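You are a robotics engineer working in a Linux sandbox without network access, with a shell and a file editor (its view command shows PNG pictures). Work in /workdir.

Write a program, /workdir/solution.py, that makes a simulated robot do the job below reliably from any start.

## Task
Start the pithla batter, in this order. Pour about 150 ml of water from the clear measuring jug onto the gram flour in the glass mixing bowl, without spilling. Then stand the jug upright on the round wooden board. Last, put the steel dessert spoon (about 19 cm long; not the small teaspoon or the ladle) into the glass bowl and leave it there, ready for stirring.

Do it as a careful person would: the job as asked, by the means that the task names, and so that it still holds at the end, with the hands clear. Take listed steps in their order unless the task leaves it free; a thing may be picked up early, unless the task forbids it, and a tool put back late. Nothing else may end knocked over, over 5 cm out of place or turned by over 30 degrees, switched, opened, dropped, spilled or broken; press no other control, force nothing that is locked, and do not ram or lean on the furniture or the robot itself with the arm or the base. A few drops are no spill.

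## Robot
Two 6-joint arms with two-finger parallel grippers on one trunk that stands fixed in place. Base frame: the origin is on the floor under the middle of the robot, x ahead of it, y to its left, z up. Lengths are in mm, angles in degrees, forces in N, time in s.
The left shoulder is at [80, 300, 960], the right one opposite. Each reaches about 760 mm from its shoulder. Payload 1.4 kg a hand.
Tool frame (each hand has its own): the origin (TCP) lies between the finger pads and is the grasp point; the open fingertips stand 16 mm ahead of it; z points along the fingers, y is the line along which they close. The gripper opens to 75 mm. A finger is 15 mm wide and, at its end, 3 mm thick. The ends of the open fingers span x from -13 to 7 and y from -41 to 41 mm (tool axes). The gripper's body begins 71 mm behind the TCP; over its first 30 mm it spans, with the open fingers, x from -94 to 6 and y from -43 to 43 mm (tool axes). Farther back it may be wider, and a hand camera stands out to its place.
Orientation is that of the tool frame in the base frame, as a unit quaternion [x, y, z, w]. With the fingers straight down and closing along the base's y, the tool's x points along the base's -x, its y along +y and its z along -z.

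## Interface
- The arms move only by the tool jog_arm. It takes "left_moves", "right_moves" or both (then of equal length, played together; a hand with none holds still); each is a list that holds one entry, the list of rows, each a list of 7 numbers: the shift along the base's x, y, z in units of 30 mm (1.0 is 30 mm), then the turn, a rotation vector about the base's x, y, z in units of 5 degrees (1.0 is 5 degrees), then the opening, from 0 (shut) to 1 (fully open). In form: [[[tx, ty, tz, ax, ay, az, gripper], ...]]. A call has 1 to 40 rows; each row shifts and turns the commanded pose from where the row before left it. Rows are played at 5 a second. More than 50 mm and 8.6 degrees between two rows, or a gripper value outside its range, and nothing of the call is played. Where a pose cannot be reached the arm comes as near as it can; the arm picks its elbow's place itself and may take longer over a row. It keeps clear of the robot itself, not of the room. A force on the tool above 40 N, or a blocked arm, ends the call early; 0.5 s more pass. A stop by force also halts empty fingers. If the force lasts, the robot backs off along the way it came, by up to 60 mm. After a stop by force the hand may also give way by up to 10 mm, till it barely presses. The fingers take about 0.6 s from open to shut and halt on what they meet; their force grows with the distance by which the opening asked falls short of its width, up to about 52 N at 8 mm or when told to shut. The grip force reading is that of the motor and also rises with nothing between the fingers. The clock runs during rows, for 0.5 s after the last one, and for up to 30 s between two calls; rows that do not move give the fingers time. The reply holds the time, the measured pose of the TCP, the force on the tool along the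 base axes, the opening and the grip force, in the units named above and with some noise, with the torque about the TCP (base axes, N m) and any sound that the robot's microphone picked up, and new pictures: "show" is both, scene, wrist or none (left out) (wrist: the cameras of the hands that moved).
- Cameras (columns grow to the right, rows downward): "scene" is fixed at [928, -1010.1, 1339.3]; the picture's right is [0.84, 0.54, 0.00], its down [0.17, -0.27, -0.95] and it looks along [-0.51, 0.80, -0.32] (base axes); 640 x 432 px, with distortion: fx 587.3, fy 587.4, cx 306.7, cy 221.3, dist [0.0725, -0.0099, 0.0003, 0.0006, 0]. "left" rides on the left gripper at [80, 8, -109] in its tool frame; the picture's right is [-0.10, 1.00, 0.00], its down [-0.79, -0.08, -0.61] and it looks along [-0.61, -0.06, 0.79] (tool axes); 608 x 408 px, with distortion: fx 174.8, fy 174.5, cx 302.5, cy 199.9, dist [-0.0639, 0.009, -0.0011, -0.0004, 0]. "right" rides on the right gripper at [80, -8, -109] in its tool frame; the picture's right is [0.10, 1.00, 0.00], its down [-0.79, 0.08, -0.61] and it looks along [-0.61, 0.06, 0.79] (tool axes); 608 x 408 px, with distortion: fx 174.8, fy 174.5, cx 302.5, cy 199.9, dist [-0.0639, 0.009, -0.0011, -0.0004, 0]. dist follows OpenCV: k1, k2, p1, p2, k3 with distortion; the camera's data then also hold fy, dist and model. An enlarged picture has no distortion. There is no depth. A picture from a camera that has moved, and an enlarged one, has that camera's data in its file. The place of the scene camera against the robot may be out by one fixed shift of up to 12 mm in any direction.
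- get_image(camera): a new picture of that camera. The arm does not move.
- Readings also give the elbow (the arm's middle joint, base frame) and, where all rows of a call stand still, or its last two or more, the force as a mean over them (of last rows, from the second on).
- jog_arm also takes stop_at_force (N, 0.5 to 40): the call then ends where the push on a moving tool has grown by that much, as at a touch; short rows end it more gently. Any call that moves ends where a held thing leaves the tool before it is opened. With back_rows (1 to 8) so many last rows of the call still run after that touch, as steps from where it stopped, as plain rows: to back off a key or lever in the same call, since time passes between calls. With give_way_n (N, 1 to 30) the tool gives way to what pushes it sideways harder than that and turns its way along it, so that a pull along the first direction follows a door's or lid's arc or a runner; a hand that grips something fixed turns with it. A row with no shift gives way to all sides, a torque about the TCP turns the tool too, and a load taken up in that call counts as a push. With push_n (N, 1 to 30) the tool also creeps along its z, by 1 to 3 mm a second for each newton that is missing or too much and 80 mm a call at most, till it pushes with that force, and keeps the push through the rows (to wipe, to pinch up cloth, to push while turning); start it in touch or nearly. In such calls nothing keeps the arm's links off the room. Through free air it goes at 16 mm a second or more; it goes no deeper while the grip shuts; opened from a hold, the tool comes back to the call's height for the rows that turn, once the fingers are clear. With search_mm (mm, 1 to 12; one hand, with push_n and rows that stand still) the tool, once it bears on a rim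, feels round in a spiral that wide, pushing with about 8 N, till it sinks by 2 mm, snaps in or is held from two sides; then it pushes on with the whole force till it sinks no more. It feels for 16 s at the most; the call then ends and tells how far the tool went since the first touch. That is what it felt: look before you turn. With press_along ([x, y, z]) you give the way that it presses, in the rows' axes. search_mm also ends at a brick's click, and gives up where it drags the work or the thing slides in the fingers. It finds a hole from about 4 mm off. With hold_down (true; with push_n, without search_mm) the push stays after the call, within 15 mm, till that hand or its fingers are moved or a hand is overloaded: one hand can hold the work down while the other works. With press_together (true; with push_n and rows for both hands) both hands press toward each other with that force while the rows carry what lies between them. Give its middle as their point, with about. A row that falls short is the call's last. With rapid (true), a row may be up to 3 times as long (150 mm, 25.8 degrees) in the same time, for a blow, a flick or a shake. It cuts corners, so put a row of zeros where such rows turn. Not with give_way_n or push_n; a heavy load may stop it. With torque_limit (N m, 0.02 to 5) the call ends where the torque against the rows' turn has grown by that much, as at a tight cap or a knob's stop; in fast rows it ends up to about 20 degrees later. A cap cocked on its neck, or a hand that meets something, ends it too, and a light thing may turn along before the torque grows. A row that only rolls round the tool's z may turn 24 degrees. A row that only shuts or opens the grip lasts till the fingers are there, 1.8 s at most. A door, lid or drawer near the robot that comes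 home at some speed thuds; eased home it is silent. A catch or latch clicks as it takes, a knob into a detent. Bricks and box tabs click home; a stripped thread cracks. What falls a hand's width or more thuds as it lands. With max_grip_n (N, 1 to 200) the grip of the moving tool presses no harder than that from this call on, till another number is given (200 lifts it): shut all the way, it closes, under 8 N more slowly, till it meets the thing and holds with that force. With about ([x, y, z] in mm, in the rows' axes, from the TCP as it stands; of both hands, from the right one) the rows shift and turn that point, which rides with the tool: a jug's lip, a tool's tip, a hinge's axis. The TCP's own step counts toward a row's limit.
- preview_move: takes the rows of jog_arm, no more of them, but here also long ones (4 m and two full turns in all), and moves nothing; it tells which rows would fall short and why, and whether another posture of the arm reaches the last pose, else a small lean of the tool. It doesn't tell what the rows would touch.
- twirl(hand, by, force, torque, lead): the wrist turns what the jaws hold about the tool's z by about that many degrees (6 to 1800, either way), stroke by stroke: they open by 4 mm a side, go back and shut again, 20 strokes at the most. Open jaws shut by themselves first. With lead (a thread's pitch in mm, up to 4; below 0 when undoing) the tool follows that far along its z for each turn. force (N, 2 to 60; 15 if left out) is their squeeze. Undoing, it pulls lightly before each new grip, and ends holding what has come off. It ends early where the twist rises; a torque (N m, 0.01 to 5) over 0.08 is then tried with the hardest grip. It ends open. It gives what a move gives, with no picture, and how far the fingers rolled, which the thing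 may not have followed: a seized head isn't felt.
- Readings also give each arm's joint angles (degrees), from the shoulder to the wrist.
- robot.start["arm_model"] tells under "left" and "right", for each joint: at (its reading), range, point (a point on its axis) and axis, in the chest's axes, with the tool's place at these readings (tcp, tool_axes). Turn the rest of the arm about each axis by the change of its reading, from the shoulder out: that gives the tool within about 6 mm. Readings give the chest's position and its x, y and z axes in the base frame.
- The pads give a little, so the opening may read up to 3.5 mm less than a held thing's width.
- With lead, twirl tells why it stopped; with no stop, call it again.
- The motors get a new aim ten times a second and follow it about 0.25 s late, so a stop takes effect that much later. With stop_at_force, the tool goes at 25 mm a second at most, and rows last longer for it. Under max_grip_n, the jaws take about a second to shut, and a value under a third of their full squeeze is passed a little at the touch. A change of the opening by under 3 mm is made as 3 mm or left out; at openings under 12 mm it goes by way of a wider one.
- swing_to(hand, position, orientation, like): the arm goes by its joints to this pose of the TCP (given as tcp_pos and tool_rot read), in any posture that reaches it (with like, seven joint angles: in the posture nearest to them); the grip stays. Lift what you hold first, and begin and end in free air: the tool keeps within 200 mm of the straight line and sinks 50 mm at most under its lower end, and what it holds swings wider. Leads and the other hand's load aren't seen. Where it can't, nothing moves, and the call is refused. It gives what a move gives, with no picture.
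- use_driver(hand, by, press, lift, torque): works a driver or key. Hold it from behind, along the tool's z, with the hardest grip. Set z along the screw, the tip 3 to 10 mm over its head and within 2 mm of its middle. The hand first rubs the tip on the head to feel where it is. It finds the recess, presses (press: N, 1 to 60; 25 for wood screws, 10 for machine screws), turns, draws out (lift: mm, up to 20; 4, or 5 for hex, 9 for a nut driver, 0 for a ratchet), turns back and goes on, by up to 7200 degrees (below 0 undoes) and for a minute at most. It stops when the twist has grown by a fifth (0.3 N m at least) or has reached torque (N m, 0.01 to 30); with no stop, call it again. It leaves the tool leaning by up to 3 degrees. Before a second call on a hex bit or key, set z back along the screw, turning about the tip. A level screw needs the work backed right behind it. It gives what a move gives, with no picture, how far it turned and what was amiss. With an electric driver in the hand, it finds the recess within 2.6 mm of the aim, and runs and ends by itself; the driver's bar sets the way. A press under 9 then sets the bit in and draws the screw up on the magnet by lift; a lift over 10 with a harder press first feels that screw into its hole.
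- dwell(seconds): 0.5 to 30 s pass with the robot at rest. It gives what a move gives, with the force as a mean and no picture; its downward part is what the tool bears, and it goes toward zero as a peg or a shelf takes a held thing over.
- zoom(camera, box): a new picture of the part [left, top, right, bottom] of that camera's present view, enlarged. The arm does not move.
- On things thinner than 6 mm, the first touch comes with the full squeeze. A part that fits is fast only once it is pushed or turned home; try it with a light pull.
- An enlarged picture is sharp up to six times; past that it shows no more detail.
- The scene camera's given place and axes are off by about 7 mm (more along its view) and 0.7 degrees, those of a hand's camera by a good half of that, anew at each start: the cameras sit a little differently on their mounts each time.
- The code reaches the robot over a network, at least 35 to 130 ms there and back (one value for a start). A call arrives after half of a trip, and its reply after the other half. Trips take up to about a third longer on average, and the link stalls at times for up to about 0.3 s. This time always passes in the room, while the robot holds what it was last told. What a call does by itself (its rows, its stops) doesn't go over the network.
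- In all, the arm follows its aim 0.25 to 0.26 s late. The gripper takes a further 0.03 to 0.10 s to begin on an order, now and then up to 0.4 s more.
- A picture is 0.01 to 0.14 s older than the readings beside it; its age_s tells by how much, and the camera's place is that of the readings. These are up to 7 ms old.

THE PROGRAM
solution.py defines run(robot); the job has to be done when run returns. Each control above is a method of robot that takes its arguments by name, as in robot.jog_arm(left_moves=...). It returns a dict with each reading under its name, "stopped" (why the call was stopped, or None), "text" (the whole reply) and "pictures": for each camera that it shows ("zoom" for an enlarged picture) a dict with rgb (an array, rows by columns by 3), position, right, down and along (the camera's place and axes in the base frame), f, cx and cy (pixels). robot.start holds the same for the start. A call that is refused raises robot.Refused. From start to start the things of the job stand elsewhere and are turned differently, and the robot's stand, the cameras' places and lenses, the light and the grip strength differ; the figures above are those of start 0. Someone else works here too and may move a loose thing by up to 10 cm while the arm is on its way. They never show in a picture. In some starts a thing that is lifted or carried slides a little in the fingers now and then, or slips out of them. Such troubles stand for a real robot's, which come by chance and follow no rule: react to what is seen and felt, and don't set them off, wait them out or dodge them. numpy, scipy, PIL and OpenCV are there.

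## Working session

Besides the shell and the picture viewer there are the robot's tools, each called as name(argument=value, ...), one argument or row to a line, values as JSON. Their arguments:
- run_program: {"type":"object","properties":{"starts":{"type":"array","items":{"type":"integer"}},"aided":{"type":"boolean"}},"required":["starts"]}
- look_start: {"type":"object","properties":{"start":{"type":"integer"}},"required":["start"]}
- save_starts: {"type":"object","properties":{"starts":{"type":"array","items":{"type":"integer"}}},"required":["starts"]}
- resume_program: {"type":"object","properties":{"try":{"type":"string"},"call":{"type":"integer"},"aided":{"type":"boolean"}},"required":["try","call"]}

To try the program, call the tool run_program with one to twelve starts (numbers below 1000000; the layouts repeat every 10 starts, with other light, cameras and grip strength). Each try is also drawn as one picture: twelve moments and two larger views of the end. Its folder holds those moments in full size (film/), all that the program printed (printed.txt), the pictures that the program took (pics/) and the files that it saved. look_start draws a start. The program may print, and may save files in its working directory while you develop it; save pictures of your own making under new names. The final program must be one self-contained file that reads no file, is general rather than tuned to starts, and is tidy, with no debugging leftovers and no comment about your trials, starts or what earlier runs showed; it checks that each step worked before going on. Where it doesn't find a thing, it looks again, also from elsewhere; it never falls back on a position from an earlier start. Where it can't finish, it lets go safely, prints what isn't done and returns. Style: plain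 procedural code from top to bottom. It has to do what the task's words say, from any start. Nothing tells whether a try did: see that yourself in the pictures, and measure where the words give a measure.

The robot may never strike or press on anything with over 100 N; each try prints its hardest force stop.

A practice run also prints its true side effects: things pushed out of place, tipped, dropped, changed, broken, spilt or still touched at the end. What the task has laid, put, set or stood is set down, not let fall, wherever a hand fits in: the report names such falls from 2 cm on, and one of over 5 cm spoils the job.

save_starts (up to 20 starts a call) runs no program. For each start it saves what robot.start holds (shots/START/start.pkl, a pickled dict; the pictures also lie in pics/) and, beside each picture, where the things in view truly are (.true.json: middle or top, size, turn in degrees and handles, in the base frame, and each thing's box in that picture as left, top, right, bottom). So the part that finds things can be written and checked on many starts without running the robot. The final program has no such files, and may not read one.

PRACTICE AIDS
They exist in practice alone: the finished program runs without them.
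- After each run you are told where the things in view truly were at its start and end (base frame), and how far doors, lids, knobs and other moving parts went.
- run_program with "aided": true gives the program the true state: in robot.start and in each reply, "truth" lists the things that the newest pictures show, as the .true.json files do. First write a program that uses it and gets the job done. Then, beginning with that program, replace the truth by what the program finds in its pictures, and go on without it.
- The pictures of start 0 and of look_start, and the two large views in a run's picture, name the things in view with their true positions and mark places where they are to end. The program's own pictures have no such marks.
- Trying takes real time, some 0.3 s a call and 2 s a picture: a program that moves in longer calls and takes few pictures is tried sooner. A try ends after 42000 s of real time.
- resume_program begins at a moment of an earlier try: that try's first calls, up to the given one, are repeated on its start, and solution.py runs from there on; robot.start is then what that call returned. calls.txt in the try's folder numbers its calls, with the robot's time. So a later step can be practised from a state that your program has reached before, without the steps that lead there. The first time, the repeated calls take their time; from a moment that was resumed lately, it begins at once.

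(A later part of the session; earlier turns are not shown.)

```bash
cd /workdir && cat dev/p2_arm.py dev/p3_find.py
```

```text
# The arms. Poses are true ones unless they are called read.

def new_arm(robot, side):
    sign = 1 if side == "left" else -1
    return {"robot": robot, "side": side, "sign": sign, "reply": robot.start, "opening": 1.0, "held": None, "grasp": np.eye(4),
            "shoulder": np.array(robot.start["chest position"]) + [60, 300 * sign, 0], "eye": np.array([80, 8 * sign, -109.0]),
            "mount": np.zeros(3), "slack": np.zeros(4), "doubt": 9.0 * np.eye(4)}


def reading(arm, name):
    return np.array(arm["reply"][arm["side"] + "_" + name], float)


def grip_width(arm):
    return float(reading(arm, "grip_width"))


def read_pose(arm):
    return shift(reading(arm, "tcp_pos")) @ turn(Rotation.from_quat(reading(arm, "tool_rot")).as_rotvec(degrees=True))


def slack_axes(arm, pose):
    """The four axes about which the joints' slack turns the hand away from its reading."""
    normal, fingers = heading(90 - arm["sign"] * joints_for(arm, pose)[0][..., 0]), pose[..., :3, 2]
    return np.stack(np.broadcast_arrays(UP, normal, unit(np.cross(normal, fingers)), fingers), -1)


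def turn_about_eye(arm, pose, rotation):
    eye = place_of(pose @ shift(arm["eye"]))
    return shift(eye) @ turn(rotation) @ shift(-eye) @ pose


def hand_pose(arm):
    return turn_about_eye(arm, read_pose(arm), slack_axes(arm, read_pose(arm)) @ arm["slack"])


def as_read(arm, pose):
    """What the readings show when the hand is truly at this pose."""
    read = pose
    for _ in range(2):
        read = turn_about_eye(arm, pose, -slack_axes(arm, read) @ arm["slack"])
    return read


def room_at(arm, pose):
    return joints_for(arm, as_read(arm, pose))[1]


def play(arm, read_poses, still=0, **options):
    """Plays rows from the present reading through these read poses, then rows that stand still."""
    way = [read_pose(arm)]
    for pose in read_poses:
        way.extend(straight(way[-1], pose, 45, 8))
    steps = [difference(a, b) for a, b in zip(way, way[1:])] + [(np.zeros(3), np.zeros(3))] * still
    rows = [(offset / 30).tolist() + (rotation / 5).tolist() + [arm["opening"]] for offset, rotation in steps]
    for first in range(0, len(rows), 40):
        arm["reply"] = arm["robot"].jog_arm(**{arm["side"] + "_moves": [rows[first:first + 40]]}, **options)
        if arm["held"] and grip_width(arm) < 0.7:
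            lost, arm["held"] = arm["held"], None
            raise RuntimeError(f"the {lost} slipped out of the fingers")
        if arm["reply"]["stopped"]:
            raise RuntimeError(f"the {arm['side']} arm was stopped: {arm['reply']['stopped']}")


def move(arm, pose, step=25.0, step_turn=5.0):
    play(arm, straight(read_pose(arm), as_read(arm, pose), step, step_turn))


def swing(arm, pose, step=35.0, step_turn=7.0):
    """Goes to a pose by the joints, so that all of the way is in reach."""
    start, end = joints_for(arm, read_pose(arm))[0], joints_for(arm, as_read(arm, pose))[0]
    fine = pose_for(arm, start + np.linspace(0, 1, 21)[:, None] * (end - start))
    count = int(20 * np.max([np.linalg.norm(difference(a, b), axis=1) / [step, step_turn] for a, b in zip(fine, fine[1:])])) + 1
    play(arm, pose_for(arm, start + np.linspace(0, 1, count + 1)[1:, None] * (end - start)))


def settle(arm, pose, near, near_turn, most=50.0):
    """Corrects the soft arm's lag until the hand is at the pose; gives up rather than aim more than most beyond it."""
    added = np.zeros(3)
    for _ in range(6):
        offset, rotation = difference(hand_pose(arm), pose)
        if np.linalg.norm(offset) < near and np.linalg.norm(rotation) < near_turn:
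            return
        added += offset
        if np.linalg.norm(added) > most:
            raise RuntimeError(f"the {arm['side']} hand was held back")
        move(arm, pose, 10, 2.5)


def touch_down(arm, depth, press):
    """Lowers the hand, by depth at the most, until it has stood still while its aim sank by press. Gives whether it did."""
    heights, count = [read_pose(arm)[2, 3]], round(press / 3)
    while heights[0] - heights[-1] < depth and len(heights) < depth:
        play(arm, [shift(-3 * UP) @ read_pose(arm)])
        heights.append(read_pose(arm)[2, 3])
        if len(heights) > count + 2 and heights[-1 - count] - heights[-1] < 0.2 * press:
            return True
    return False


def grip(arm, opening):
    arm["opening"] = opening
    play(arm, [], still=4)
    return grip_width(arm)


def raised(arm, pose, height):
    """The pose lifted by this height, and drawn toward the robot as far as the arm's reach asks for."""
    pulls = np.arange(0, 151, 15.0)
    trials = shift(np.outer(pulls, [-1, 0, 0]) + height * UP) @ pose
    return trials[np.argmax(np.minimum(room_at(arm, trials), 14) - pulls / 100)]


def home(arm):
    return shift([280, 280 * arm["sign"], 1150]) @ pointing(-10 * arm["sign"], 52)


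def go_home(arm):
    pose = hand_pose(arm)
    if pose[2, 3] < 1040:
        move(arm, raised(arm, pose, 1060 - pose[2, 3]))
    arm["opening"] = 1.0
    swing(arm, home(arm))


def look(arm):
    """The hand camera's wide view. The straight lines of the room in it also renew the estimate of the joints' slack."""
    play(arm, [], still=1, show="wrist")
    picture = arm["reply"]["pictures"][arm["side"]]
    axes = slack_axes(arm, read_pose(arm))
    rotation, sureness = room_turn(picture, np.radians(axes @ arm["slack"]))
    noise = np.linalg.inv(sureness * np.radians(1) ** 2 + 1e-3 * np.eye(3)) + 0.02 * np.eye(3)
    doubt = arm["doubt"] + 0.5 * np.eye(4)
    gain = doubt @ axes.T @ np.linalg.inv(axes @ doubt @ axes.T + noise)
    arm["slack"] = arm["slack"] + gain @ (np.degrees(rotation) - axes @ arm["slack"])
    arm["doubt"] = doubt - gain @ axes @ doubt
    camera = shift(picture["position"] + hand_pose(arm)[:3, :3] @ arm["mount"]) @ turn(axes @ arm["slack"])
    camera[:3, :3] = camera[:3, :3] @ np.stack([picture["right"], picture["down"], picture["along"]], 1)
    return make_view(picture, camera)


def enlarge(arm, view, points):
    """An enlarged view of the part of the wide view that shows these points."""
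    size, pixels = np.array(view["rgb"].shape[1::-1]), project(view, points)
    low, high = pixels.min(0).clip(0, size), pixels.max(0).clip(0, size)
    half = size / 2 * np.clip(((high - low + 12) / size).max(), 0.17, 1)
    middle = np.clip((low + high) / 2, half, size - half)
    box = np.concatenate([middle - half, middle + half]).round().astype(int).tolist()
    camera = shift(view["eye"])
    camera[:3, :3] = view["axes"]
    return make_view(arm["robot"].zoom(camera=arm["side"], box=box)["pictures"]["zoom"], camera)


def check_mount(arm):
    """Corrects the camera's place on the hand by where it shows the open fingers."""
    wide, hand = look(arm), hand_pose(arm)
    view = enlarge(arm, wide, carry_points(hand, [[6, -66, -50], [6, 66, -50], [6, 0, 30]]))
    seen, match = fit_outline(view, finger_outline, hand, (6, 4, 6, 0, 0, 0), (6, 4, 3, 2, 1.5, 1, 0.7, 0.5, 0.5))
    if match > 0.5:
        arm["mount"] = arm["mount"] + (place_of(hand) - place_of(seen)) @ hand[:3, :3]


# Finding the things. Each finder gives the best pose among some places on the counter, and how well it matches.

def places_in(view, middle, half_x, half_y, others):
    """A grid of places on the counter as far as the view shows them: on top of the board and off the bowl, if those are among the others."""
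    x, y = np.meshgrid(np.arange(-half_x, half_x + 1, 4.0), np.arange(-half_y, half_y + 1, 4.0))
    places = np.stack([x.ravel() + middle[0], y.ravel() + middle[1], np.full(x.size, COUNTER)], 1)
    if "board" in others:
        places[flat_distance(places, others["board"]) < BOARD_RADIUS, 2] += BOARD_TOP
    if "bowl" in others:
        places = places[flat_distance(places, others["bowl"]) > 115]
    pixels = project(view, places + 30 * UP)
    return places[((pixels > 0) & (pixels < view["rgb"].shape[1::-1])).all(1)]


def facing_eye(view, places):
    """For each place, the transposed frame whose x points to the camera."""
    return about("z", -azimuth(view["eye"] - places))[..., :3, :3]


def round_match(view, outline, places, blur):
    """How well a round thing's outline matches when it stands at each of the places."""
    middle, frames = places.mean(0), facing_eye(view, places)
    shape = outline(facing_eye(view, middle) @ (view["eye"] - middle))
    edges = blurred(view["edges"], blur * pixels_per_mm(view, middle))
    return outline_match(view, places[:, None] + shape[:, 0] @ frames, shape[:, 1] @ frames, edges).mean(1)


def contrast(view, image, places, inner, outer):
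    """By what share the image is brighter at the inner points round each place than at the outer ones."""
    frames = facing_eye(view, places)
    high, low = (sample(image, project(view, places[:, None] + points[:, 0] @ frames)).mean(1) for points in (inner, outer))
    return (high - low) / (high + low + 20)


def lightness(view):
    return blurred(view["rgb"].astype(np.float32).mean(2), 1.0)


def best_round(view, outline, places, scores, count, apart):
    trials = shift(places[best_places(places, scores, count, apart)])
    return best_of(fit_outline(view, outline, pose, (8, 8, 4, 0.3, 0.3, 0), (3, 2, 1.5, 1, 0.7)) for pose in trials)


def board_in(view, places):
    colour = blurred(view["rgb"].astype(np.float32), 1.0)
    wood = np.maximum(colour[..., 0] - colour[..., 2], 0)
    filled = np.minimum(contrast(view, wood, places, arc(95, BOARD_TOP, count=16), arc(150, 0, count=16)) / 0.4, 1)
    scores = round_match(view, board_outline, places, 2.0) + filled
    pose, match = best_round(view, board_outline, places, scores, 2, 10)
    return pose, match * filled[scores.argmax()]


def bowl_in(view, places):
    flour = contrast(view, lightness(view), places, arc(38, 22, 80, 280, 12), arc(70, 55, 110, 250, 12))
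    filled = np.minimum(flour / 0.2, 1)
    scores = round_match(view, bowl_outline, places, 2.0) + 0.5 * filled
    pose, match = best_round(view, bowl_outline, places, scores, 3, 6)
    return pose, match * filled[scores.argmax()]


def fit_spoon(view, pose, freedom, widths):
    return best_of(fit_outline(view, lambda eye: spoon_outline(eye, face), pose, freedom, widths) for face in (1, -1))


def spoon_in(view, places):
    """Starts from where a map of the counter is bright along the spoon's length and dark all round it."""
    corner, turns, scores = places.min(0), about("z", np.arange(0, 360, 3.0)), []
    x, y = np.meshgrid(*(np.arange(-190, size + 191, 2.0) for size in np.ptp(places, axis=0)[:2]), indexing="ij")
    light = sample(np.log(lightness(view) + 10), project(view, corner + np.dstack([x, y, np.full(x.shape, 10)])))
    light, (rows, cols) = cv2.dilate(light, np.ones((3, 3), np.uint8)), np.array(x.shape) - 190
    for way in turns:
        marks = np.rint(spoon_marks() @ way[:2, :2].T / 2).astype(int) + 95
        pairs = np.array([[light[i:i + rows:2, j:j + cols:2] for i, j in pair] for pair in marks])
        bright = np.clip((pairs[:, 0] - pairs[:, 1]) / 0.6, 0, 1)
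        sides = np.minimum(bright[:8], bright[8:16])
        scores.append(0.45 * sides[:6].mean(0) + 0.2 * sides[6:].mean(0) + 0.25 * bright[16:18].min(0) + 0.1 * bright[18])
    row, col, _ = np.rint((places - corner) / 4).astype(int).T
    scores, fits = np.array(scores)[:, row, col], []
    for k in best_places(places, scores.max(0), 4, 10):
        pose, match = fit_spoon(view, shift(places[k]) @ turns[scores[:, k].argmax()], (8, 8, 4, 5, 0.5, 4), (3, 2, 1.5, 1, 0.7))
        fits.append((pose, match * scores[:, k].max() ** 2))
    return best_of(fits)


def jug_in(view, places):
    """The jug by its round outline alone; the pose says nothing of its handle yet."""
    return best_round(view, jug_round, places, round_match(view, jug_round, places, 1.8), 6, 10)


def redness(view):
    """Thin red print, 0 to 1."""
    image = blurred(view["rgb"].astype(np.float32), 1.0)
    red = (image[..., 0] - image[..., 1] - np.maximum(image[..., 1] - image[..., 2], 0)) / (image.sum(2) + 60)
    return np.clip((np.minimum(red, cv2.morphologyEx(red, cv2.MORPH_TOPHAT, np.ones((11, 11), np.uint8))) - 0.008) / 0.03, 0, 1)


def turned_jug(view, pose, turns):
    """The jug turned by whichever of these angles its spout, handle and red scale speak for, and the lead over unlike angles."""
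    scale, fits, votes = pixels_per_mm(view, carry_points(pose, 70 * UP)), [], []
    edges = blurred(view["edges"], 0.5 * scale)
    red = blurred(cv2.dilate(redness(view), np.ones((max(int(4 * scale) | 1, 3), 3), np.uint8)), 0.7 * scale)
    for trial in pose @ about("z", turns):
        trial, _ = fit_outline(view, lambda eye: np.concatenate([jug_rim(), jug_body(eye, 10)]), trial, (3, 3, 3, 0.3, 0.3, 0), (1.5, 0.8))
        match = outline_match(view, *place_outline(view, lambda eye: np.concatenate([jug_rim(), jug_handle(eye)]), trial), edges)
        printed = sample(red, project(view, carry_points(trial, jug_print()))).mean()
        fits.append(trial)
        votes.append(2 * match[:72].mean() + 0.5 * match[31:41].mean() + match[72:].mean() + 2 * printed)
    best = np.argmax(votes)
    unlike = np.abs((turns - turns[best] + 180) % 360 - 180) > 25
    return fits[best], votes[best] - np.max(votes, where=unlike, initial=0)


def follow_jug(view, pose, pivot, freedom):
    """The jug near where it is expected, and how well its outline matches. Tries a cloud of poses, shifted and turned about a pivot,
    and narrows it round those that fit the edges and the red scale best."""
    def moved(steps):
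        return pose @ shift(pivot + steps[..., :3]) @ turn(steps[..., 3:]) @ shift(-pivot)

    scale, dice = pixels_per_mm(view, carry_points(pose, 70 * UP)), np.random.default_rng(0)
    from_red = cv2.distanceTransform((redness(view) < 0.5).astype(np.uint8), cv2.DIST_L2, 3) / scale
    middle, spread = np.zeros(6), np.diag(np.square(freedom))
    for blur in np.geomspace(3.5, 0.3, 12):
        steps = dice.multivariate_normal(middle, spread, 400)
        trials = moved(steps)
        red = sample(np.exp(-0.3 * (from_red / blur) ** 2).astype(np.float32), project(view, carry_points(trials, jug_print())))
        shape = jug_outline(carry_points(np.linalg.inv(moved(middle)), view["eye"]))
        best = steps[np.argsort(-cloud_match(view, shape, trials, blur) - 0.5 * red.mean(1))[:32]]
        middle, spread = best.mean(0), 1.4 * np.cov(best.T)
    return moved(middle), outline_match(view, *place_outline(view, jug_outline, moved(middle))).mean()


def water_in(view, jug):
    """The millilitres in the upright jug, by the water line against the scale, in a list that is empty if the line doesn't show."""
    levels = np.arange(10, 110, 0.2)
    lines = water_line(levels, jug[2, :3])
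    match = outline_match(view, carry_points(jug, lines[..., 0, :]), lines[..., 1, :] @ jug[:3, :3].T).mean(1)
    match = np.convolve(match, np.array([1, 2, 3, 4, 3, 2, 1]) / 16, "same")
    return [np.interp(levels[match.argmax()], (JUG_FLOOR,) + TICKS, 125 * np.arange(9))] if match.max() > 0.38 else []


def around(pose, radius, height):
    """Points on an upright cylinder round a thing."""
    return carry_points(pose, np.concatenate([arc(radius, 0.0, count=12), arc(radius, height, count=12)])[:, 0])


def spot(arm, name, middle, half_x, half_y, others, share=1.0):
    """Looks for a thing from where the hand is: guesses in the wide view, each checked in an enlarged one. Gives its pose or None.
    A share of the usual match will do where the thing may be partly hidden."""
    finder, enough, radius, height = {"board": (board_in, 0.7, 135, 22), "bowl": (bowl_in, 0.55, 115, 80),
                                      "jug": (jug_in, 0.52, 115, 144), "spoon": (spoon_in, 0.72, 170, 15)}[name]
    wide, best = look(arm), (None, 0.0, None)
    places = places_in(wide, middle, half_x, half_y, others)
    for _ in range(3):
        if len(places) < 10 or best[1] > enough:
            break
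        guess, _ = finder(wide, places)
        view = enlarge(arm, wide, around(guess, radius, height))
        near = places_in(view, place_of(guess), 20, 20, others)
        if len(near):
            best = best_of([best, finder(view, near) + (view,)])
        places = places[flat_distance(places, place_of(guess)) > 40]
    pose, match, view = best
    if match <= share * enough:
        return None
    pose, lead = turned_jug(view, pose, np.arange(0, 360, 4.0)) if name == "jug" else (pose, 1)
    return pose if lead > 0.3 else None


def viewpoint(arm, target, aside):
    """A pose from which the hand's camera looks down at a target, from so many degrees to the side of the shoulder."""
    bearing = azimuth(target - arm["shoulder"]) + aside
    eyes = target - np.outer(np.arange(380, 700, 20.0), pointing(bearing, 45)[:3, 2])
    eyes[:, 2] = np.minimum(eyes[:, 2], 1200)
    trials = shift(eyes) @ pointing(bearing, 58) @ shift(-arm["eye"])
    room = np.where(arm["sign"] * trials[:, 1, 3] > -60, room_at(arm, trials), 0)
    return trials[np.argmax(room > 10)] if room.max() > 10 else home(arm)


def find(arms, name, others):
    """Searches the counter for a thing from the hands' home, then from other places. The hands end at home."""
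    for across, aside in ((None, 0), (450, -25), (60, 0), (330, 0), (100, 25), (250, -45)):
        for arm in arms:
            if across is not None:
                swing(arm, viewpoint(arm, np.array([530, across * arm["sign"], COUNTER]), aside * arm["sign"]))
            pose = spot(arm, name, (540, 180 * arm["sign"]), 220, 580, others)
            if across is not None:
                go_home(arm)
            if pose is not None:
                return pose
    raise RuntimeError(f"the {name} was not found")


def has_moved(watcher, things, name):
    """Has a hand look whether the bowl or the board has been moved, and notes its new place."""
    seen = spot(watcher, name, things[name], 132, 132, {}, 0.7)
    moved = seen is not None and flat_distance(place_of(seen), things[name]) > 28
    if moved:
        things[name] = place_of(seen)
    return moved
```

```bash
cd /workdir && cat dev/p4_jug.py
```

```text
# The jug. It is held by its wall, with one finger inside the rim.

def rim_grasp(angle, way):
    """The hand's pose in the jug's frame: at this angle from the handle, the fingers pointing along the rim one way or the other."""
    return shift(55 * heading(angle) + 123 * UP) @ pointing(angle + 88 * way, 40) @ about("z", 2.5 * way)


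def rim_grasps():
    """All grasps clear of spout and handle. The first is the one to pour with: the camera then faces the scale."""
    return np.array([rim_grasp(angle * way, way) for way in (1, -1) for angle in (-38, -53, -68, -83, -98, -113, 80, 93, 106, 120)])


def before_grasp(pose):
    """Where the open hand waits, up and back from a rim grasp."""
    return shift(56 * UP - 30 * heading(azimuth(pose[..., :3, 2]))) @ pose


def strain(room):
    """The cost of working this close to the arm's limits, where handling the jug once more costs 1."""
    return (np.maximum(22 - room, 0) / 10) ** 2 + 20 * (room < 4)


def grasp_cost(arm, poses):
    aloft = np.max([room_at(arm, shift([-pull, 0, CARRY]) @ poses) for pull in (0, 60, 120)], 0)
    return strain(np.min([room_at(arm, poses), room_at(arm, before_grasp(poses)), room_at(arm, shift(30 * UP) @ poses), aloft + 4], 0))


def pouring(bowl, bearing, tilt):
    """The jug's pose when tilted toward a bearing: the spout over the bowl's middle, the wall just clear of its rim."""
    short = np.interp(tilt, (30, 45, 52), (75, 22, 10))
    height = np.interp(tilt, (30, 40, 50, 60, 70, 80), (200, 178, 150, 131, 117, 110))
    return shift([bowl[0], bowl[1], COUNTER + height]) @ about("z", bearing + 180) @ shift([short, 0, 0]) @ about("y", -tilt) @ shift(-SPOUT)


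def pour_bearing(arm, grasp, bowl):
    """The direction to pour in that suits the arm best, and its cost."""
    bearings = np.arange(60, 166, 5.0)
    room = np.min([room_at(arm, pouring(bowl, bearings, tilt) @ grasp) for tilt in (35, 45, 55, 62, 69)], 0)
    costs = strain(room) + ((bearings - 100) / 70) ** 2
    return bearings[costs.argmin()], costs.min()


def stands(things):
    """Poses in which the jug may be stood: on the board, and on the free counter between bowl and board.
    Gives them with their costs, and with which of them are on the board."""
    bowl, board, jug = things["bowl"], things["board"], place_of(things["jug"])
    on_line = bowl + np.outer(np.arange(175, 400, 25.0), unit((board - bowl) * [1, 1, 0]))
    places = np.concatenate([[board], on_line, [jug], (on_line + jug) / 2]) * [1, 1, 0] + COUNTER * UP
    places[0, 2] += BOARD_TOP
    poses = (shift(places)[:, None] @ about("z", np.arange(0, 360, 12.0))).reshape(-1, 4, 4)
    middle, handle, on_board = place_of(poses), place_of(poses @ shift([95, 0, 0])), poses[:, 2, 3] > COUNTER
    from_bowl = np.minimum(flat_distance(middle, bowl) - 58, flat_distance(handle, bowl) - 12) - BOWL_RADIUS
    from_board = np.minimum(flat_distance(middle, board) - 52, flat_distance(handle, board)) - BOARD_RADIUS
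    gap = np.minimum(from_bowl, np.where(on_board, 40, from_board + 10))
    handle_to_the_back = np.maximum(poses[:, 0, 0] - 0.4, 0)
    return poses, (np.maximum(40 - gap, 0) / 30) ** 2 + 20 * (gap < 18) + (handle_to_the_back / 0.3) ** 2, on_board


def plan(arms, things, poured):
    """Costs to the end of the jug's part: for each arm and grasp as the jug stands now, and for each stand that it may be put in.
    Also tells for which arms the first grasp is for pouring."""
    grasps, (poses, crowding, on_board) = rim_grasps(), stands(things)
    there = np.array([grasp_cost(arm, poses @ grasps[:, None]) for arm in arms])
    here = np.array([grasp_cost(arm, things["jug"] @ grasps) for arm in arms])
    rest = np.where(on_board, 0, np.inf)
    for _ in range(2):
        onward = 1 + (there + crowding + rest).min(2)
        rest = np.minimum(rest, (there + onward[..., None]).min((0, 1)))
    onward = 1 + (there + crowding + rest).min(2)
    pours = np.zeros(onward.shape, bool)
    if not poured:
        to_pour = onward[:, 0] + [pour_bearing(arm, grasps[0], things["bowl"])[1] for arm in arms]
        rest = np.where(on_board, np.inf, (there[:, 0] + to_pour[:, None]).min(0))
        onward = 1 + (there + crowding + rest).min(2)
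        pours[:, 0] = to_pour <= onward[:, 0]
        onward[:, 0] = np.minimum(onward[:, 0], to_pour)
    which, grasp = np.unravel_index((here + onward).argmin(), here.shape)
    return {"arm": which, "grasp": grasps[grasp], "pours": pours[which, grasp], "cost": (here + onward).min(),
            "stands": poses, "rest": crowding + rest, "on_board": on_board}


def see_jug(arm, expected):
    """The pose of the standing jug, from close by."""
    wide = look(arm)
    jug, match = follow_jug(enlarge(arm, wide, place_outline(wide, jug_outline, expected)[0]), expected, 70 * UP, (9, 9, 5, 0.3, 0.3, 5))
    if match < 0.4 or flat_distance(place_of(jug), place_of(expected)) > 28:
        raise RuntimeError("the jug was not where it was expected")
    return jug


def in_hand(arm):
    return hand_pose(arm) @ np.linalg.inv(arm["grasp"])


def held_jug(arm):
    """Looks at the jug in the hand and, if it shows well, renews the grasp, as it may have slid. Gives the view, or else None."""
    wide = look(arm)
    view = enlarge(arm, wide, place_outline(wide, jug_outline, in_hand(arm))[0])
    jug, match = best_of(follow_jug(view, in_hand(arm) @ shift(-slid * UP), place_of(arm["grasp"]), (3, 3, 4, 4, 4, 5.0)) for slid in (0, 8))
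    if match < 0.47:
        return None
    arm["grasp"] = np.linalg.inv(jug) @ hand_pose(arm)
    return view


def pick_jug(arm, jug, grasp):
    arm["opening"] = 0.5
    swing(arm, raised(arm, before_grasp(jug @ grasp), 45))
    jug = see_jug(arm, jug)
    move(arm, before_grasp(jug @ grasp), 15)
    settle(arm, before_grasp(jug @ grasp), 4, 1.5)
    jug = see_jug(arm, jug)
    move(arm, jug @ grasp, 10)
    settle(arm, jug @ grasp, 2.5, 1, 25)
    if not 3 < grip(arm, 0.0) < 10:
        raise RuntimeError("the fingers did not close on the jug's wall")
    arm.update(held="jug", grasp=grasp, stand=jug)
    move(arm, shift(35 * UP) @ jug @ grasp, 7)
    held_jug(arm)
    carry_jug(arm)


def carry_jug(arm):
    """Brings the jug upright to carrying height over its stand."""
    end = raised(arm, arm["stand"] @ arm["grasp"], CARRY)
    play(arm, as_read(arm, straight(in_hand(arm), end @ np.linalg.inv(arm["grasp"]), 14, 3.5) @ arm["grasp"]))
    settle(arm, end, 8, 2)


def bring_jug(arms, arm, watcher, things, poured):
    """Brings the jug close over the best stand. Gives False, with the jug aloft, if the board or the bowl has been moved meanwhile."""
    step = plan(arms, things, poured)
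    arm["stand"] = step["stands"][np.argmin(grasp_cost(arm, step["stands"] @ arm["grasp"]) + step["rest"])]
    carry_jug(arm)
    held_jug(arm)
    if any([has_moved(watcher, things, name) for name in ("board", "bowl")]):
        return False
    move(arm, shift(30 * UP) @ arm["stand"] @ arm["grasp"], 10, 2.5)
    if has_moved(watcher, things, "board"):
        carry_jug(arm)
        return False
    return True


def set_jug_down(arm):
    held_jug(arm)
    settle(arm, shift(20 * UP) @ arm["stand"] @ arm["grasp"], 4, 1)
    if not touch_down(arm, 45, 15):
        raise RuntimeError("the jug met nothing to stand on")
    arm["held"] = None
    grip(arm, 0.48)
    move(arm, before_grasp(hand_pose(arm)), 10)


def measure_water(arm):
    """The middle one of three readings of the scale."""
    amounts = []
    for _ in range(6):
        play(arm, [], still=4)
        view = held_jug(arm)
        amounts += water_in(view, in_hand(arm)) if view else []
        if len(amounts) == 3:
            return np.median(amounts)
    raise RuntimeError("the water line could not be read")


def tilt_of(jug):
    return np.degrees(np.arccos(jug[2, 2]))


def read_tilt(arm):
    """The jug's tilt by the joints' readings alone: it is some degrees off, but by the same amount while the jug doesn't slide."""
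    return tilt_of(read_pose(arm) @ np.linalg.inv(rim_grasps()[0]))


def hold_of(arm):
    """How the jug sits in the fingers. The grip narrows as the curved wall slides out of it."""
    return np.array([arm["grasp"][2, 3], grip_width(arm)])


def has_slid(arm, hold):
    return (np.abs(hold_of(arm) - hold) > [4.5, 0.35]).any()


def creep(arm, aim, goal):
    """Tips the jug in small steps up to a read tilt, unless it slides."""
    hold = hold_of(arm)
    for _ in range(40):
        missing, tilt = goal - read_tilt(arm), tilt_of(in_hand(arm))
        if missing < 0.15 or has_slid(arm, hold):
            break
        play(arm, [aim(tilt + np.clip(missing / 2, 0.25, 1.5)) @ np.linalg.inv(aim(tilt)) @ read_pose(arm)])


def tip_jug(arm, watcher, things, left, missing, before):
    """Tips the jug over the bowl, lets it run and brings it back. With the tilt and hold of the stage before, it pours all
    that is missing; going by the pictures alone, it stays short of that. Gives the tilt and hold of this stage, or None."""
    def aim(tilt):
        return pouring(things["bowl"], bearing, tilt) @ arm["grasp"]

    if has_moved(watcher, things, "bowl"):
        before = None
    bearing, _ = pour_bearing(arm, rim_grasps()[0], things["bowl"])
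    first, last = np.interp([left, left - missing + min(35, 0.55 * missing)], KEPT, KEPT_TILT) - [5, 0]
    swing(arm, aim(35), 14, 3.5)
    try:
        for tilt in np.linspace(35, first, 4)[1:]:
            move(arm, aim(tilt), 8, 2)
        held_jug(arm)
        settle(arm, aim(first), 5, 1)
        if has_moved(watcher, things, "bowl"):
            return None
        if before and not has_slid(arm, before["hold"]):
            goal = before["tilt"] + missing / ML_PER_DEGREE
        else:
            for short in (2.5, 1.0):
                creep(arm, aim, read_tilt(arm) + 0.85 * (last - short - tilt_of(in_hand(arm))))
                held_jug(arm)
            goal = read_tilt(arm) + 0.85 * (last - tilt_of(in_hand(arm)))
        hold = hold_of(arm)
        creep(arm, aim, goal)
        play(arm, [], still=18)
        return {"tilt": read_tilt(arm), "hold": hold}
    finally:
        if arm["held"]:
            play(arm, [as_read(arm, aim(tilt)) for tilt in np.linspace(tilt_of(in_hand(arm)), 35, 12)[1:]])
            swing(arm, raised(arm, arm["stand"] @ arm["grasp"], CARRY), 14, 3.5)


def pour(arm, watcher, things, water):
    """Pours in stages and reads the scale in between. Stops early, for a new grasp, if the jug has slid too far."""
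    before = None
    for stage in range(7):
        left = measure_water(arm)
        water["poured"] = water.setdefault("full", left) - left
        if water["poured"] >= ENOUGH or stage == 6 or (stage and (arm["grasp"][2, 3] > 138 or grip_width(arm) < 4.2)):
            return
        before = tip_jug(arm, watcher, things, left, WANTED - water["poured"], before)


def handle_jug(arms, water):
    """Takes the jug up once: to pour, to stand it on the board, or to stand it so that one of these can be done.
    Gives whether the jug's part was already finished."""
    things = {"board": place_of(find(arms, "board", {})), "bowl": place_of(find(arms[::-1], "bowl", {}))}
    things["jug"] = find(arms, "jug", things)
    if water["poured"] >= ENOUGH and flat_distance(place_of(things["jug"]), things["board"]) < 50:
        return True
    step = plan(arms, things, water["poured"] >= ENOUGH)
    arm, watcher = arms[step["arm"]], arms[1 - step["arm"]]
    if step["pours"]:
        seen = spot(arm, "bowl", things["bowl"], 132, 132, {})
        things["bowl"] = things["bowl"] if seen is None else place_of(seen)
    pick_jug(arm, things["jug"], step["grasp"])
    if step["pours"]:
        pour(arm, watcher, things, water)
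    for _ in range(4):
        if bring_jug(arms, arm, watcher, things, water["poured"] >= ENOUGH):
            set_jug_down(arm)
            go_home(arm)
            return False
    raise RuntimeError("the board and the bowl would not stay in their places")
```

```bash
cd /workdir && cat dev/p5_spoon.py dev/p6_run.py; cat dev/t_near.py; cat dev/wrap.py dev/sol_wrap.py dev/ed.py
```

```text
# The spoon. It is pinched across its handle, with the fingertips on the counter.

def hand_points():
    """Points on the edges of the part-open fingers, the gripper's body and the camera, in the hand's frame."""
    depth = np.linspace(0, 87, 10)
    edges = [np.stack([x, side * (18 + 0.2 * depth), 16 - depth], 1) for side in (-1, 1) for x in (7 + 0 * depth, -8 - 0.9 * depth)]
    body = [[x, y, z] for x in (6, -44, -94) for y in (-43, 0, 43) for z in (-71, -101)]
    camera = [[x, y, z] for x in (62, 98) for y in (-26, 26) for z in (-91, -127)]
    return np.concatenate(edges + [body, camera])


def clearance(poses, bowl):
    """How far the hand at each pose keeps from the bowl, and its body and camera from the counter."""
    points = place_of(poses)[..., None, :] + hand_points() @ np.swapaxes(poses[..., :3, :3], -1, -2)
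    out, height = flat_distance(points, bowl), points[..., 2] - COUNTER
    wall = zip((45, 58, 64, 68, 72, 75, 78, 80, 86, 92), (5, 20, 30, 40, 50, 60, 70, 80, 80, 80))
    from_wall = np.min([np.hypot(out - radius, height - level) for radius, level in wall], 0)
    return np.minimum(from_wall.min(-1), height[..., 40:].min(-1) - 10)


def spoon_grasps():
    """Grasps near the handle's narrow neck, with the fingers pitched toward the scoop or away from it, and perhaps leaning sideways."""
    grasps = []
    for along, way, pitch, lean in itertools.product((-64, -82), (0, 180), range(55, 116, 10), (0, -12, 12, -24, 24)):
        height = 16 * np.sin(np.radians(pitch)) + 8 * abs(np.cos(np.radians(pitch)))
        grasps.append(shift([along, 0, 0]) @ about("x", lean) @ shift(height * UP) @ pointing(way, pitch))
    return np.array(grasps)


def hand_cost(arm, poses, bowl):
    gap = clearance(poses, bowl)
    return strain(room_at(arm, poses)) + (np.maximum(22 - gap, 0) / 8) ** 2 + 20 * (gap < 6)


def laying(arm, grasp, bowl):
    """The best way to lay the held spoon in the bowl: its pose over the bowl, its pose with the scoop on the flour, and the cost."""
    ways = np.array(list(itertools.product(range(0, 360, 15), (33, 42), (0, -15, 15, -30, 30), (0, -25))), float)
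    bearing, slope, roll, flatter = ways.T
    scoops = shift([bowl[0], bowl[1], COUNTER + 17]) @ about("z", bearing) @ shift([16, 0, 0])
    rests = scoops @ about("y", slope) @ about("x", roll)
    overs = shift(105 * UP) @ scoops @ about("y", slope + flatter) @ about("x", roll)
    costs = hand_cost(arm, rests @ grasp, bowl) + strain(room_at(arm, overs @ grasp) + 4) + (roll / 30) ** 2 + (slope - 33) / 30
    return overs[costs.argmin()], rests[costs.argmin()], costs.min()


def plan_spoon(arms, spoon, bowl):
    """The arm and the grasp to take the spoon with. A leaning grasp is dear, as it may roll the spoon over."""
    grasps = spoon_grasps()
    costs = np.array([hand_cost(arm, spoon @ grasps, bowl) + strain(room_at(arm, shift(110 * UP) @ spoon @ grasps) + 4) for arm in arms])
    costs += 16 * np.abs(grasps[:, 2, 1])
    best = zip(*np.unravel_index(costs.argsort(None)[:30], costs.shape))
    which, grasp = min(best, key=lambda way: costs[way] + laying(arms[way[0]], grasps[way[1]], bowl)[2])
    return which, grasps[grasp]


def see_spoon(arm, freedom, expected=None):
    """The spoon near where it is expected, or else in the hand, and how well it matches."""
    wide = look(arm)
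    expected = in_hand(arm) if expected is None else expected
    view = enlarge(arm, wide, around(expected @ shift([-63, 0, 0]), 110, 15))
    return fit_spoon(view, expected, freedom, (8, 6, 4, 3, 2, 1.5, 1, 0.7))


def pick_spoon(arm, spoon, grasp):
    arm["opening"] = 0.45
    swing(arm, raised(arm, spoon @ grasp, 120))
    for height in (45, 12):
        spoon, match = see_spoon(arm, (12, 12, 3, 0.3, 0.3, 4), spoon)
        if match < 0.5:
            raise RuntimeError("the spoon was not where it was expected")
        move(arm, shift((height + 10) * UP) @ spoon @ grasp, 12)
        settle(arm, shift(height * UP) @ spoon @ grasp, 3, 1.5, 35)
    if not touch_down(arm, 30, 9):
        raise RuntimeError("the fingers did not find the counter")
    play(arm, [shift(6 * UP) @ read_pose(arm)])
    if not 0.7 < grip(arm, 0.0) < 15:
        raise RuntimeError("the fingers did not close on the spoon's handle")
    arm.update(held="spoon", grasp=grasp, stand=spoon)
    move(arm, shift(45 * UP) @ spoon @ grasp, 8)
    move(arm, raised(arm, spoon @ grasp, 125), 15)


def lay_spoon(arm, watcher, things):
    for _ in range(3):
        over, rest, _ = laying(arm, arm["grasp"], things["bowl"])
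        swing(arm, over @ arm["grasp"], 20, 5)
        spoon, match = see_spoon(arm, (6, 3, 4, 2, 8, 2))
        if match > 0.55:
            arm["grasp"] = np.linalg.inv(spoon) @ hand_pose(arm)
        settle(arm, over @ arm["grasp"], 6, 2.5)
        if not has_moved(watcher, things, "bowl"):
            break
    move(arm, shift(26 * UP) @ rest @ arm["grasp"], 8, 2.5)
    settle(arm, shift(16 * UP) @ rest @ arm["grasp"], 4, 2, 35)
    touch_down(arm, 30, 9)
    arm["held"] = None
    grip(arm, 0.4)
    move(arm, hand_pose(arm) @ shift([0, 0, -25]), 6)
    move(arm, raised(arm, hand_pose(arm), 50), 10)
    go_home(arm)


def spoon_is_in(arms, bowl):
    """Looks steeply down into the bowl for the spoon, with its scoop on the flour and its handle on the rim in any direction."""
    arm = min(arms, key=lambda each: flat_distance(each["shoulder"], bowl))
    swing(arm, raised(arm, shift(bowl) @ about("z", azimuth(bowl - arm["shoulder"])) @ shift([-40, 0, 0]) @ pointing(0, 70), 200))
    wide = look(arm)
    view = enlarge(arm, wide, around(shift(bowl), 115, 100))
    go_home(arm)
    seen, _ = bowl_in(view, places_in(view, bowl, 24, 24, {}))
    rests = np.array([shift([along, across, 15]) @ about("y", np.degrees(np.arctan2(66, along + np.sqrt(80 ** 2 - across ** 2))) - 2.7)
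                      for along in range(-16, 41, 8) for across in range(-28, 29, 7)])
    trials = (seen @ about("z", np.arange(0, 360, 3.0))[:, None] @ rests).reshape(-1, 4, 4)
    points, tangents = np.einsum("tij,pkj->ktpi", trials[:, :3, :3], spoon_outline(None))
    scores = outline_match(view, place_of(trials)[:, None] + points, tangents, blurred(view["edges"], pixels_per_mm(view, bowl))).mean(1)
    return best_of(fit_spoon(view, trials[k], (4, 4, 4, 8, 2, 3), (2, 1.5, 1, 0.7)) for k in np.argsort(-scores)[:6])[1] > 0.45


def handle_spoon(arms, progress):
    """Takes the spoon up and lays it in the bowl. Gives whether it was in there already."""
    things = {"bowl": place_of(find(arms[::-1], "bowl", {}))}
    if spoon_is_in(arms, things["bowl"]) and progress["spoon taken"]:
        return True
    spoon = find(arms[::-1], "spoon", {})
    which, grasp = plan_spoon(arms, spoon, things["bowl"])
    progress["spoon taken"] = True
    pick_spoon(arms[which], spoon, grasp)
    lay_spoon(arms[which], arms[1 - which], things)
    return False


# The job.

def let_go(arm):
    """Puts what the hand holds down where it last stood or was to stand, and takes the hand home."""
    if arm["held"]:
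        swing(arm, raised(arm, arm["stand"] @ arm["grasp"], CARRY), 14, 3.5)
        move(arm, shift(30 * UP) @ arm["stand"] @ arm["grasp"], 10, 2.5)
        touch_down(arm, 70, 15)
        arm["held"] = None
    grip(arm, 0.45)
    go_home(arm)


def keep_trying(arms, step, tries):
    """Repeats a step until it gives that it is done. After a mishap the hands let go, and the step looks at everything anew."""
    for _ in range(tries):
        try:
            for arm in arms:
                if np.linalg.norm(difference(hand_pose(arm), home(arm))[0]) > 60:
                    let_go(arm)
            if step():
                return True
        except (RuntimeError, ValueError, arms[0]["robot"].Refused) as mishap:
            print(f"Trying again, because {mishap}.")
    return False


def run(robot):
    arms = [new_arm(robot, "right"), new_arm(robot, "left")]
    water = {"poured": 0.0, "spoon taken": False}
    if not keep_trying(arms, lambda: handle_jug(arms, water), 14):
        print(f"Not done: {water['poured']:.0f} ml are poured; the jug was not seen on the board, and the spoon is not in the bowl.")
    elif not keep_trying(arms, lambda: handle_spoon(arms, water), 6):
        print("Not done: the spoon was not seen in the bowl.")
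    else:
        print(f"Done: {water['poured']:.0f} ml are poured, the jug stands on the board and the spoon is in the bowl.")
    keep_trying(arms, lambda: True, 3)
from t_plan import *
def hand_points(half):
    fingers=[[x,y*(half+2+0.0045*depth**2),16-depth] for depth in np.linspace(0,70,6) for x in np.linspace(7,-8-0.9*depth,2+int(depth/20)) for y in (-1,0,1)]
    body=list(itertools.product(np.linspace(6,-94,6),np.linspace(-43,43,5),(-71,-101)))
    camera=list(itertools.product((30,62,98),(-26,0,26),(-95,-127)))
    return np.array(fingers),np.array(body+camera)
def clearance(poses,bowl,half):
    f,b=hand_points(half);points=carry_points(poses,np.concatenate([f,b]))
    out,height=flat_distance(points,bowl),points[...,2]-COUNTER
    wall=zip((45,58,64,68,72,75,78,80,86,92),(5,20,30,40,50,60,70,80,80,80))
    from_wall=np.min([np.hypot(out-radius,height-level) for radius,level in wall],0)
    return np.minimum(from_wall.min(-1),height[...,len(f):].min(-1)-10)
def grasps(alongs,leans,half):
    G=[]
    for along,way,pitch,lean in itertools.product(alongs,(0,180),range(45,126,10),leans):
        height=16*np.sin(np.radians(pitch))+8*abs(np.cos(np.radians(pitch)))
        G.append(shift([along,0,half*abs(np.sin(np.radians(lean)))])@about('x',lean)@shift(height*UP)@pointing(way,pitch))
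    return np.array(G)
def best(sp,bowl,G,half,k):
    P=sp@G;away=unit((place_of(P)-bowl)*[1,1,0]);r=np.max([np.minimum(room_at(a,P),room_at(a,shift(110*UP)@P)+4) for a in arms],0)
    P,away=P[r>8],away[r>8]
    if not len(P): return -1
    return np.min([clearance(shift(h*UP+k*max(h-12,0)*away)@P,bowl,half) for h in (0,12,25,40,55,70,85)],0).max()
if __name__=='__main__':
  sets={'neck':(grasps((-50,-64,-82),(0,),14),14,0),'all':(grasps((-42,-64,-82,-110,-148),(0,),14),14,0),'all k':(grasps((-42,-64,-82,-110,-148),(0,),14),14,0.7),'12 k':(grasps((-42,-64,-82,-110,-148),(0,12,-12),14),14,0.7),'24 k':(grasps((-42,-64,-110,-148),(0,24,-24),14),14,0.7),'36 k':(grasps((-42,-64,-110,-148),(0,36,-36),14),14,0.7),'scoop k':(grasps((5,),(0,20,-20),29),29,0.7)}
  for bowl,az in (((455,92),92),((493,-66),110),((570,201),60)):
    bowl=np.array([*bowl,850.])
    for d in (85,112,135):
      for sg in (1,-1):
        line=''
        for name,(G,half,k) in sets.items():
            line+=' |%s '%name+' '.join('%2.0f'%min(best(shift(bowl+d*heading(az))@about('z',az+90*sg)@shift([-t,0,0]),bowl,G,half,k),40) for t in (-130,-95,-60,-20))
        print(bowl[0],d,sg,line)
"""development wrapper: logs selected functions of main against the truth"""
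import sys,importlib.util,os,shutil,traceback
import numpy as np
from spy import *
def go(robot,entry=None):
    shutil.copy('/workdir/dev/main.py','main_used.py')
    import main as M
    R=Spy(robot);last={}
    NAMES={'jug':'measuring jug','bowl':'glass mixing bowl','board':'round rolling board','spoon':'spoon'}
    def now(): return '%3d %5.1f'%(R.n,next((c[2]['time'] for c in R.calls[::-1] if 'time' in c[2]),0))
    def tp(name):
        t=R.truth.get(NAMES[name])
        if not t: return None
        p=M.shift([*t['centre'][:2],850])@M.about('z',t['yaw'])
        return p@M.shift([{'jug':-13.5,'spoon':63}.get(name,0),0,0])
    def vs(name,p):
        t=tp(name);s='(%.0f,%.0f,%.0f)%.0f'%(*p[:3,3],M.azimuth(p[:3,0]))
        return s if t is None else s+' d(%.0f,%.0f)%.0f'%(*(p-t)[:2,3],(M.azimuth(p[:3,0])-M.azimuth(t[:3,0])+180)%360-180 if name in('jug','spoon') else 0)
    def hook(name,after=None,before=None):
        if not hasattr(M,name): return
        f=getattr(M,name)
        def safe(h,*a,**k):
            try: h(*a,**k)
            except Exception: log('HOOKERR',name,traceback.format_exc()[-300:])
        def g(*a,**k):
            if before: safe(before,*a,**k)
            r=f(*a,**k)
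            if after: safe(after,r,*a,**k)
            return r
        setattr(M,name,g)
    sc=[]
    for n in ('board_in','bowl_in','jug_in','spoon_in'): hook(n,lambda r,*a:sc.append('%.2f'%r[1]))
    hook('turned_jug',lambda r,v,p,t:len(t)>50 and sc.append('lead%.2f'%r[1]))
    hook('spot',lambda r,arm,name,*a:log(now(),'spot',arm['side'][0],name,' '.join(sc),None if r is None else vs(name,r)),lambda *a:sc.clear())
    hook('follow_jug',lambda r,*a:last.setdefault('m',[]).append(r[1]))
    hook('see_jug',lambda r,*a:log(now(),'see_jug %.2f'%max(last['m']),vs('jug',r)),lambda *a:last.update(m=[]))
    def held(r,arm):
        t=R.truth.get(NAMES['jug']);G=arm['grasp'];j=M.in_hand(arm)
        log(now(),'held %.2f tilt %.1f'%(max(last['m']),M.tilt_of(j)),'(%s)'%t['tilt'] if t else '','read %.1f w%.1f'%(M.read_tilt(arm),M.grip_width(arm)),'G r%.0f a%.0f z%.0f'%(np.hypot(*G[:2,3]),M.azimuth(G[:3,3]),G[2,3]),'az%.0f p%.0f'%(M.azimuth(G[:3,2]),-np.degrees(np.arcsin(G[2,2]))),'tip',M.carry_points(j,M.SPOUT).round(),('dc %s'%(M.carry_points(j,[13.5,0,72])-t['centre']).round()) if t else '')
    hook('held_jug',held,lambda *a:last.update(m=[]))
    hook('water_in',lambda r,*a:log('   water',np.round(r)))
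    hook('measure_water',lambda r,*a:log(now(),'WATER %.0f'%r))
    hook('creep',lambda r,arm,aim,goal:log(now(),'creep goal %.2f read %.2f tilt %.1f w%.1f'%(goal,M.read_tilt(arm),M.tilt_of(M.in_hand(arm)),M.grip_width(arm))))
    hook('tip_jug',lambda r,arm,w,th,left,missing,before:log(now(),'TIPPED left %.0f missing %.0f'%(left,missing),before and '%.2f'%before['tilt'],'->',r and '%.2f'%r['tilt'],r and r['hold']))
    hook('pick_jug',None,lambda arm,j,g:log(now(),'PICK',arm['side'],'a%.0f'%M.azimuth(g[:3,3]),'az %.0f'%M.azimuth((j@g)[:3,2]),'room %.0f'%M.room_at(arm,j@g)))
    hook('set_jug_down',None,lambda arm:log(now(),'SET',arm['side'],arm['stand'][:3,3].round(),'%.0f'%M.azimuth(arm['stand'][:3,0])))
    hook('grip',lambda r,arm,o:o==0 and log(now(),'grip %.1f'%r))
    hook('touch_down',lambda r,arm,*a:log(now(),'touch',r,'from %.0f to %.0f'%(last['z'],M.hand_pose(arm)[2,3]),'thing z %.0f'%M.in_hand(arm)[2,3] if arm['held'] else '',M.reading(arm,'ft_force'),'w%.1f'%M.grip_width(arm)),lambda arm,*a:last.update(z=M.hand_pose(arm)[2,3]))
    hook('see_spoon',lambda r,arm,*a:log(now(),'see_spoon %.2f'%r[1],vs('spoon',r[0]),'slope %.0f'%np.degrees(np.arcsin(-r[0][2,0])),'w%.1f'%M.grip_width(arm)))
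    hook('pick_spoon',None,lambda arm,s,g:log(now(),'PICK spoon',arm['side'],g[:3,3].round(),g[:3,2].round(2).tolist(),'room %.0f'%M.room_at(arm,s@g)))
    hook('laying',lambda r,*a:last.update(lay=r))
    hook('lay_spoon',lambda r,*a:log(now(),'LAID bearing %.0f cost %.1f'%(M.azimuth(last['lay'][1][:3,0]),last['lay'][2]),{k:v for k,v in R.truth.get('spoon',{}).items() if k in('centre','tilt','yaw')}))
    hook('fit_spoon',lambda r,*a:last.setdefault('fs',[]).append(r[1]))
    hook('spoon_is_in',lambda r,*a:log(now(),'SPOON_IS_IN',r,np.round(last['fs'],2).tolist()),lambda *a:last.update(fs=[]))
    def settled(r,arm,pose,*a):
        o,w=M.difference(M.hand_pose(arm),pose)
        if np.linalg.norm(o)>8 or np.linalg.norm(w)>2.5: log('   unsettled',o,w)
    hook('settle',settled)
    M.print=lambda *a:(log(now(),'PRINT',*a),print(*a))
    seen={}
    note=R.note
    def note2(r):
        note(r)
        for n in ('bowl','board','spoon','jug'):
            t=R.truth.get(NAMES[n])
            if t:
                if n in seen and np.linalg.norm(np.subtract(seen[n],t['centre']))>8 and not any(isinstance(a,dict) and a['held']==n for a in last.get('arms',[])) and abs(t['centre'][2]-seen[n][2])<3: log(now(),'MOVED',n,seen[n],t['centre'])
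                seen[n]=t['centre']
    R.note=note2
    hook('new_arm',lambda r,*a:last.setdefault('arms',[]).append(r))
    try: (entry or M.run)(R)
    except BaseException: log('CRASH',traceback.format_exc());raise
    finally: R.save()
import sys; sys.path.insert(0,'/workdir/dev')
import wrap
def run(robot): wrap.go(robot)
def sub(f,a,b):
    s=open(f).read();assert s.count(a)==1,(f,a,s.count(a));open(f,'w').write(s.replace(a,b))
def defn(f,name,new):
    """replaces a top-level function"""
    import re
    s=open(f).read();a=s.index('def %s('%name);m=re.search(r'\n\n\n(?=def |# )',s[a:]);b=a+m.start() if m else len(s.rstrip('\n'))
    open(f,'w').write(s[:a]+new.strip('\n')+s[b:] if new else s[:a]+s[b+3:])
```

```bash
cd /workdir && grep -H MOVED runs/*/log.txt | cut -c1-200 | head -30; cd dev && timeout 500 python3 t_near.py
```

```text
runs/012_start1/log.txt:181 220.7 MOVED spoon [586.0, 401.0, 859.0] [601.0, 324.0, 859.0]
runs/012_start6/log.txt: 24  31.5 MOVED jug [601.0, -129.0, 922.0] [615.0, -128.0, 924.0]
runs/013_start1/log.txt:209 244.8 MOVED spoon [586.0, 401.0, 859.0] [608.0, 452.0, 859.0]
runs/013_start1/log.txt:210 247.0 MOVED spoon [608.0, 452.0, 859.0] [616.0, 469.0, 859.0]
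runs/013_start4/log.txt:241 290.5 MOVED spoon [407.0, 274.0, 859.0] [444.0, 204.0, 859.0]
runs/013_start4/log.txt:300 366.4 MOVED bowl [439.0, 106.0, 894.0] [434.0, 116.0, 892.0]
runs/013_start5/log.txt:253 303.7 MOVED spoon [479.0, 517.0, 859.0] [439.0, 560.0, 859.0]
runs/013_start5/log.txt:254 306.0 MOVED spoon [439.0, 560.0, 859.0] [424.0, 572.0, 859.0]
runs/013_start6/log.txt: 22  28.0 MOVED jug [601.0, -129.0, 922.0] [616.0, -129.0, 923.0]
runs/013_start6/log.txt: 73  83.7 MOVED jug [596.0, -154.0, 922.0] [605.0, -156.0, 923.0]
455.0 85 1  |neck  3  1  1  2 |all  4  1  2  2 |all k  4  2  2  4 |12 k  8  2  3  5 |24 k 20  5 11 13 |36 k 25 15 24 25 |scoop k 33 13  3  2
455.0 85 -1  |neck  2  1  1  2 |all  2  1  4 25 |all k  3  2  4 25 |12 k  3  2  8 26 |24 k 11  5 20 38 |36 k 24 15 25 39 |scoop k  3  3  2  2
455.0 112 1  |neck  8  3  2  3 |all 12  4  3  3 |all k 12  4  3  4 |12 k 26 15 20 19 |24 k 37 25 33 34 |36 k 40 35 40 40 |scoop k 40 28 14  5
455.0 112 -1  |neck  2  2  2  5 |all  3  4 12 29 |all k  3  4 12 29 |12 k 20 15 26 40 |24 k 33 25 37 40 |36 k 40 35 40 40 |scoop k 17 20  9  4
455.0 135 1  |neck 27 15  6  9 |all 29 17 14 18 |all k 29 17 14 18 |12 k 40 32 38 39 |24 k 40 40 40 40 |36 k 40 40 40 40 |scoop k 40 40 32 26
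455.0 135 -1  |neck 16  5  9 20 |all 14 17 29 40 |all k 14 17 29 40 |12 k 38 32 40 40 |24 k 40 40 40 40 |36 k 40 40 40 40 |scoop k 40 37 28 21
493.0 85 1  |neck  8  1  1  2 |all 13  3  2  2 |all k 23  2  2  3 |12 k 26  5  3  3 |24 k 30 11 11 13 |36 k 33 17 30 31 |scoop k 40 28  6  2
493.0 85 -1  |neck  1  1  1  3 |all  2  3 13 40 |all k  2  2 23 40 |12 k  3  5 26 40 |24 k 11 11 30 40 |36 k 30 17 33 40 |scoop k  1  3  2  2
493.0 112 1  |neck 25  9  2  2 |all 30 11  3  3 |all k 33 12  3  4 |12 k 39 21 12 12 |24 k 37 25 33 34 |36 k 40 37 40 40 |scoop k 40 40 22  5
493.0 112 -1  |neck  2  2  2 16 |all  3 11 30 40 |all k  3 12 33 40 |12 k 12 21 39 40 |24 k 33 25 37 40 |36 k 40 37 40 40 |scoop k 17 27  9  4
493.0 135 1  |neck 39 15  6  5 |all 40 17 10 17 |all k 40 17 10 18 |12 k 40 32 38 39 |24 k 40 40 40 40 |36 k 40 40 40 40 |scoop k 40 40 32 26
493.0 135 -1  |neck 10  5  9 33 |all 10 17 40 40 |all k 10 17 40 40 |12 k 38 32 40 40 |24 k 40 40 40 40 |36 k 40 40 40 40 |scoop k 40 40 32 21
570.0 85 1  |neck  2  1  1  2 |all  4  1  1  2 |all k  4  1  1  1 |12 k  8  2  2  1 |24 k 20  2  1  1 |36 k  4  1  1  1 |scoop k 28 13  3  2
570.0 85 -1  |neck  0  1  1  1 |all  1  1  4 25 |all k  1  2  4 25 |12 k  2  2  8 26 |24 k  1  2 20 25 |36 k  1  2  4 25 |scoop k -1  0  1  2
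570.0 112 1  |neck  8  3  1  2 |all 12  4  3  1 |all k 12  4  3  2 |12 k 26 15  3  2 |24 k 12  4  3  2 |36 k 12  4  3  2 |scoop k 29 28  5  5
570.0 112 -1  |neck  1  2  1  5 |all  3  4 12 29 |all k  3  4 12 29 |12 k  3 15 26 40 |24 k  3  4 12 29 |36 k  3  4 12 29 |scoop k -1 -1  1  2
570.0 135 1  |neck 27 15  5  3 |all 29 17  5  3 |all k 29 17  5  3 |12 k 29 17  5  3 |24 k 29 17  5  3 |36 k 29 17  5  3 |scoop k 36 25  8  2
570.0 135 -1  |neck -1  5  9 20 |all  5 17 29 40 |all k  5 17 29 40 |12 k  5 17 29 40 |24 k  5 17 29 40 |36 k  5 17 29 40 |scoop k -1 -1  1  3
```

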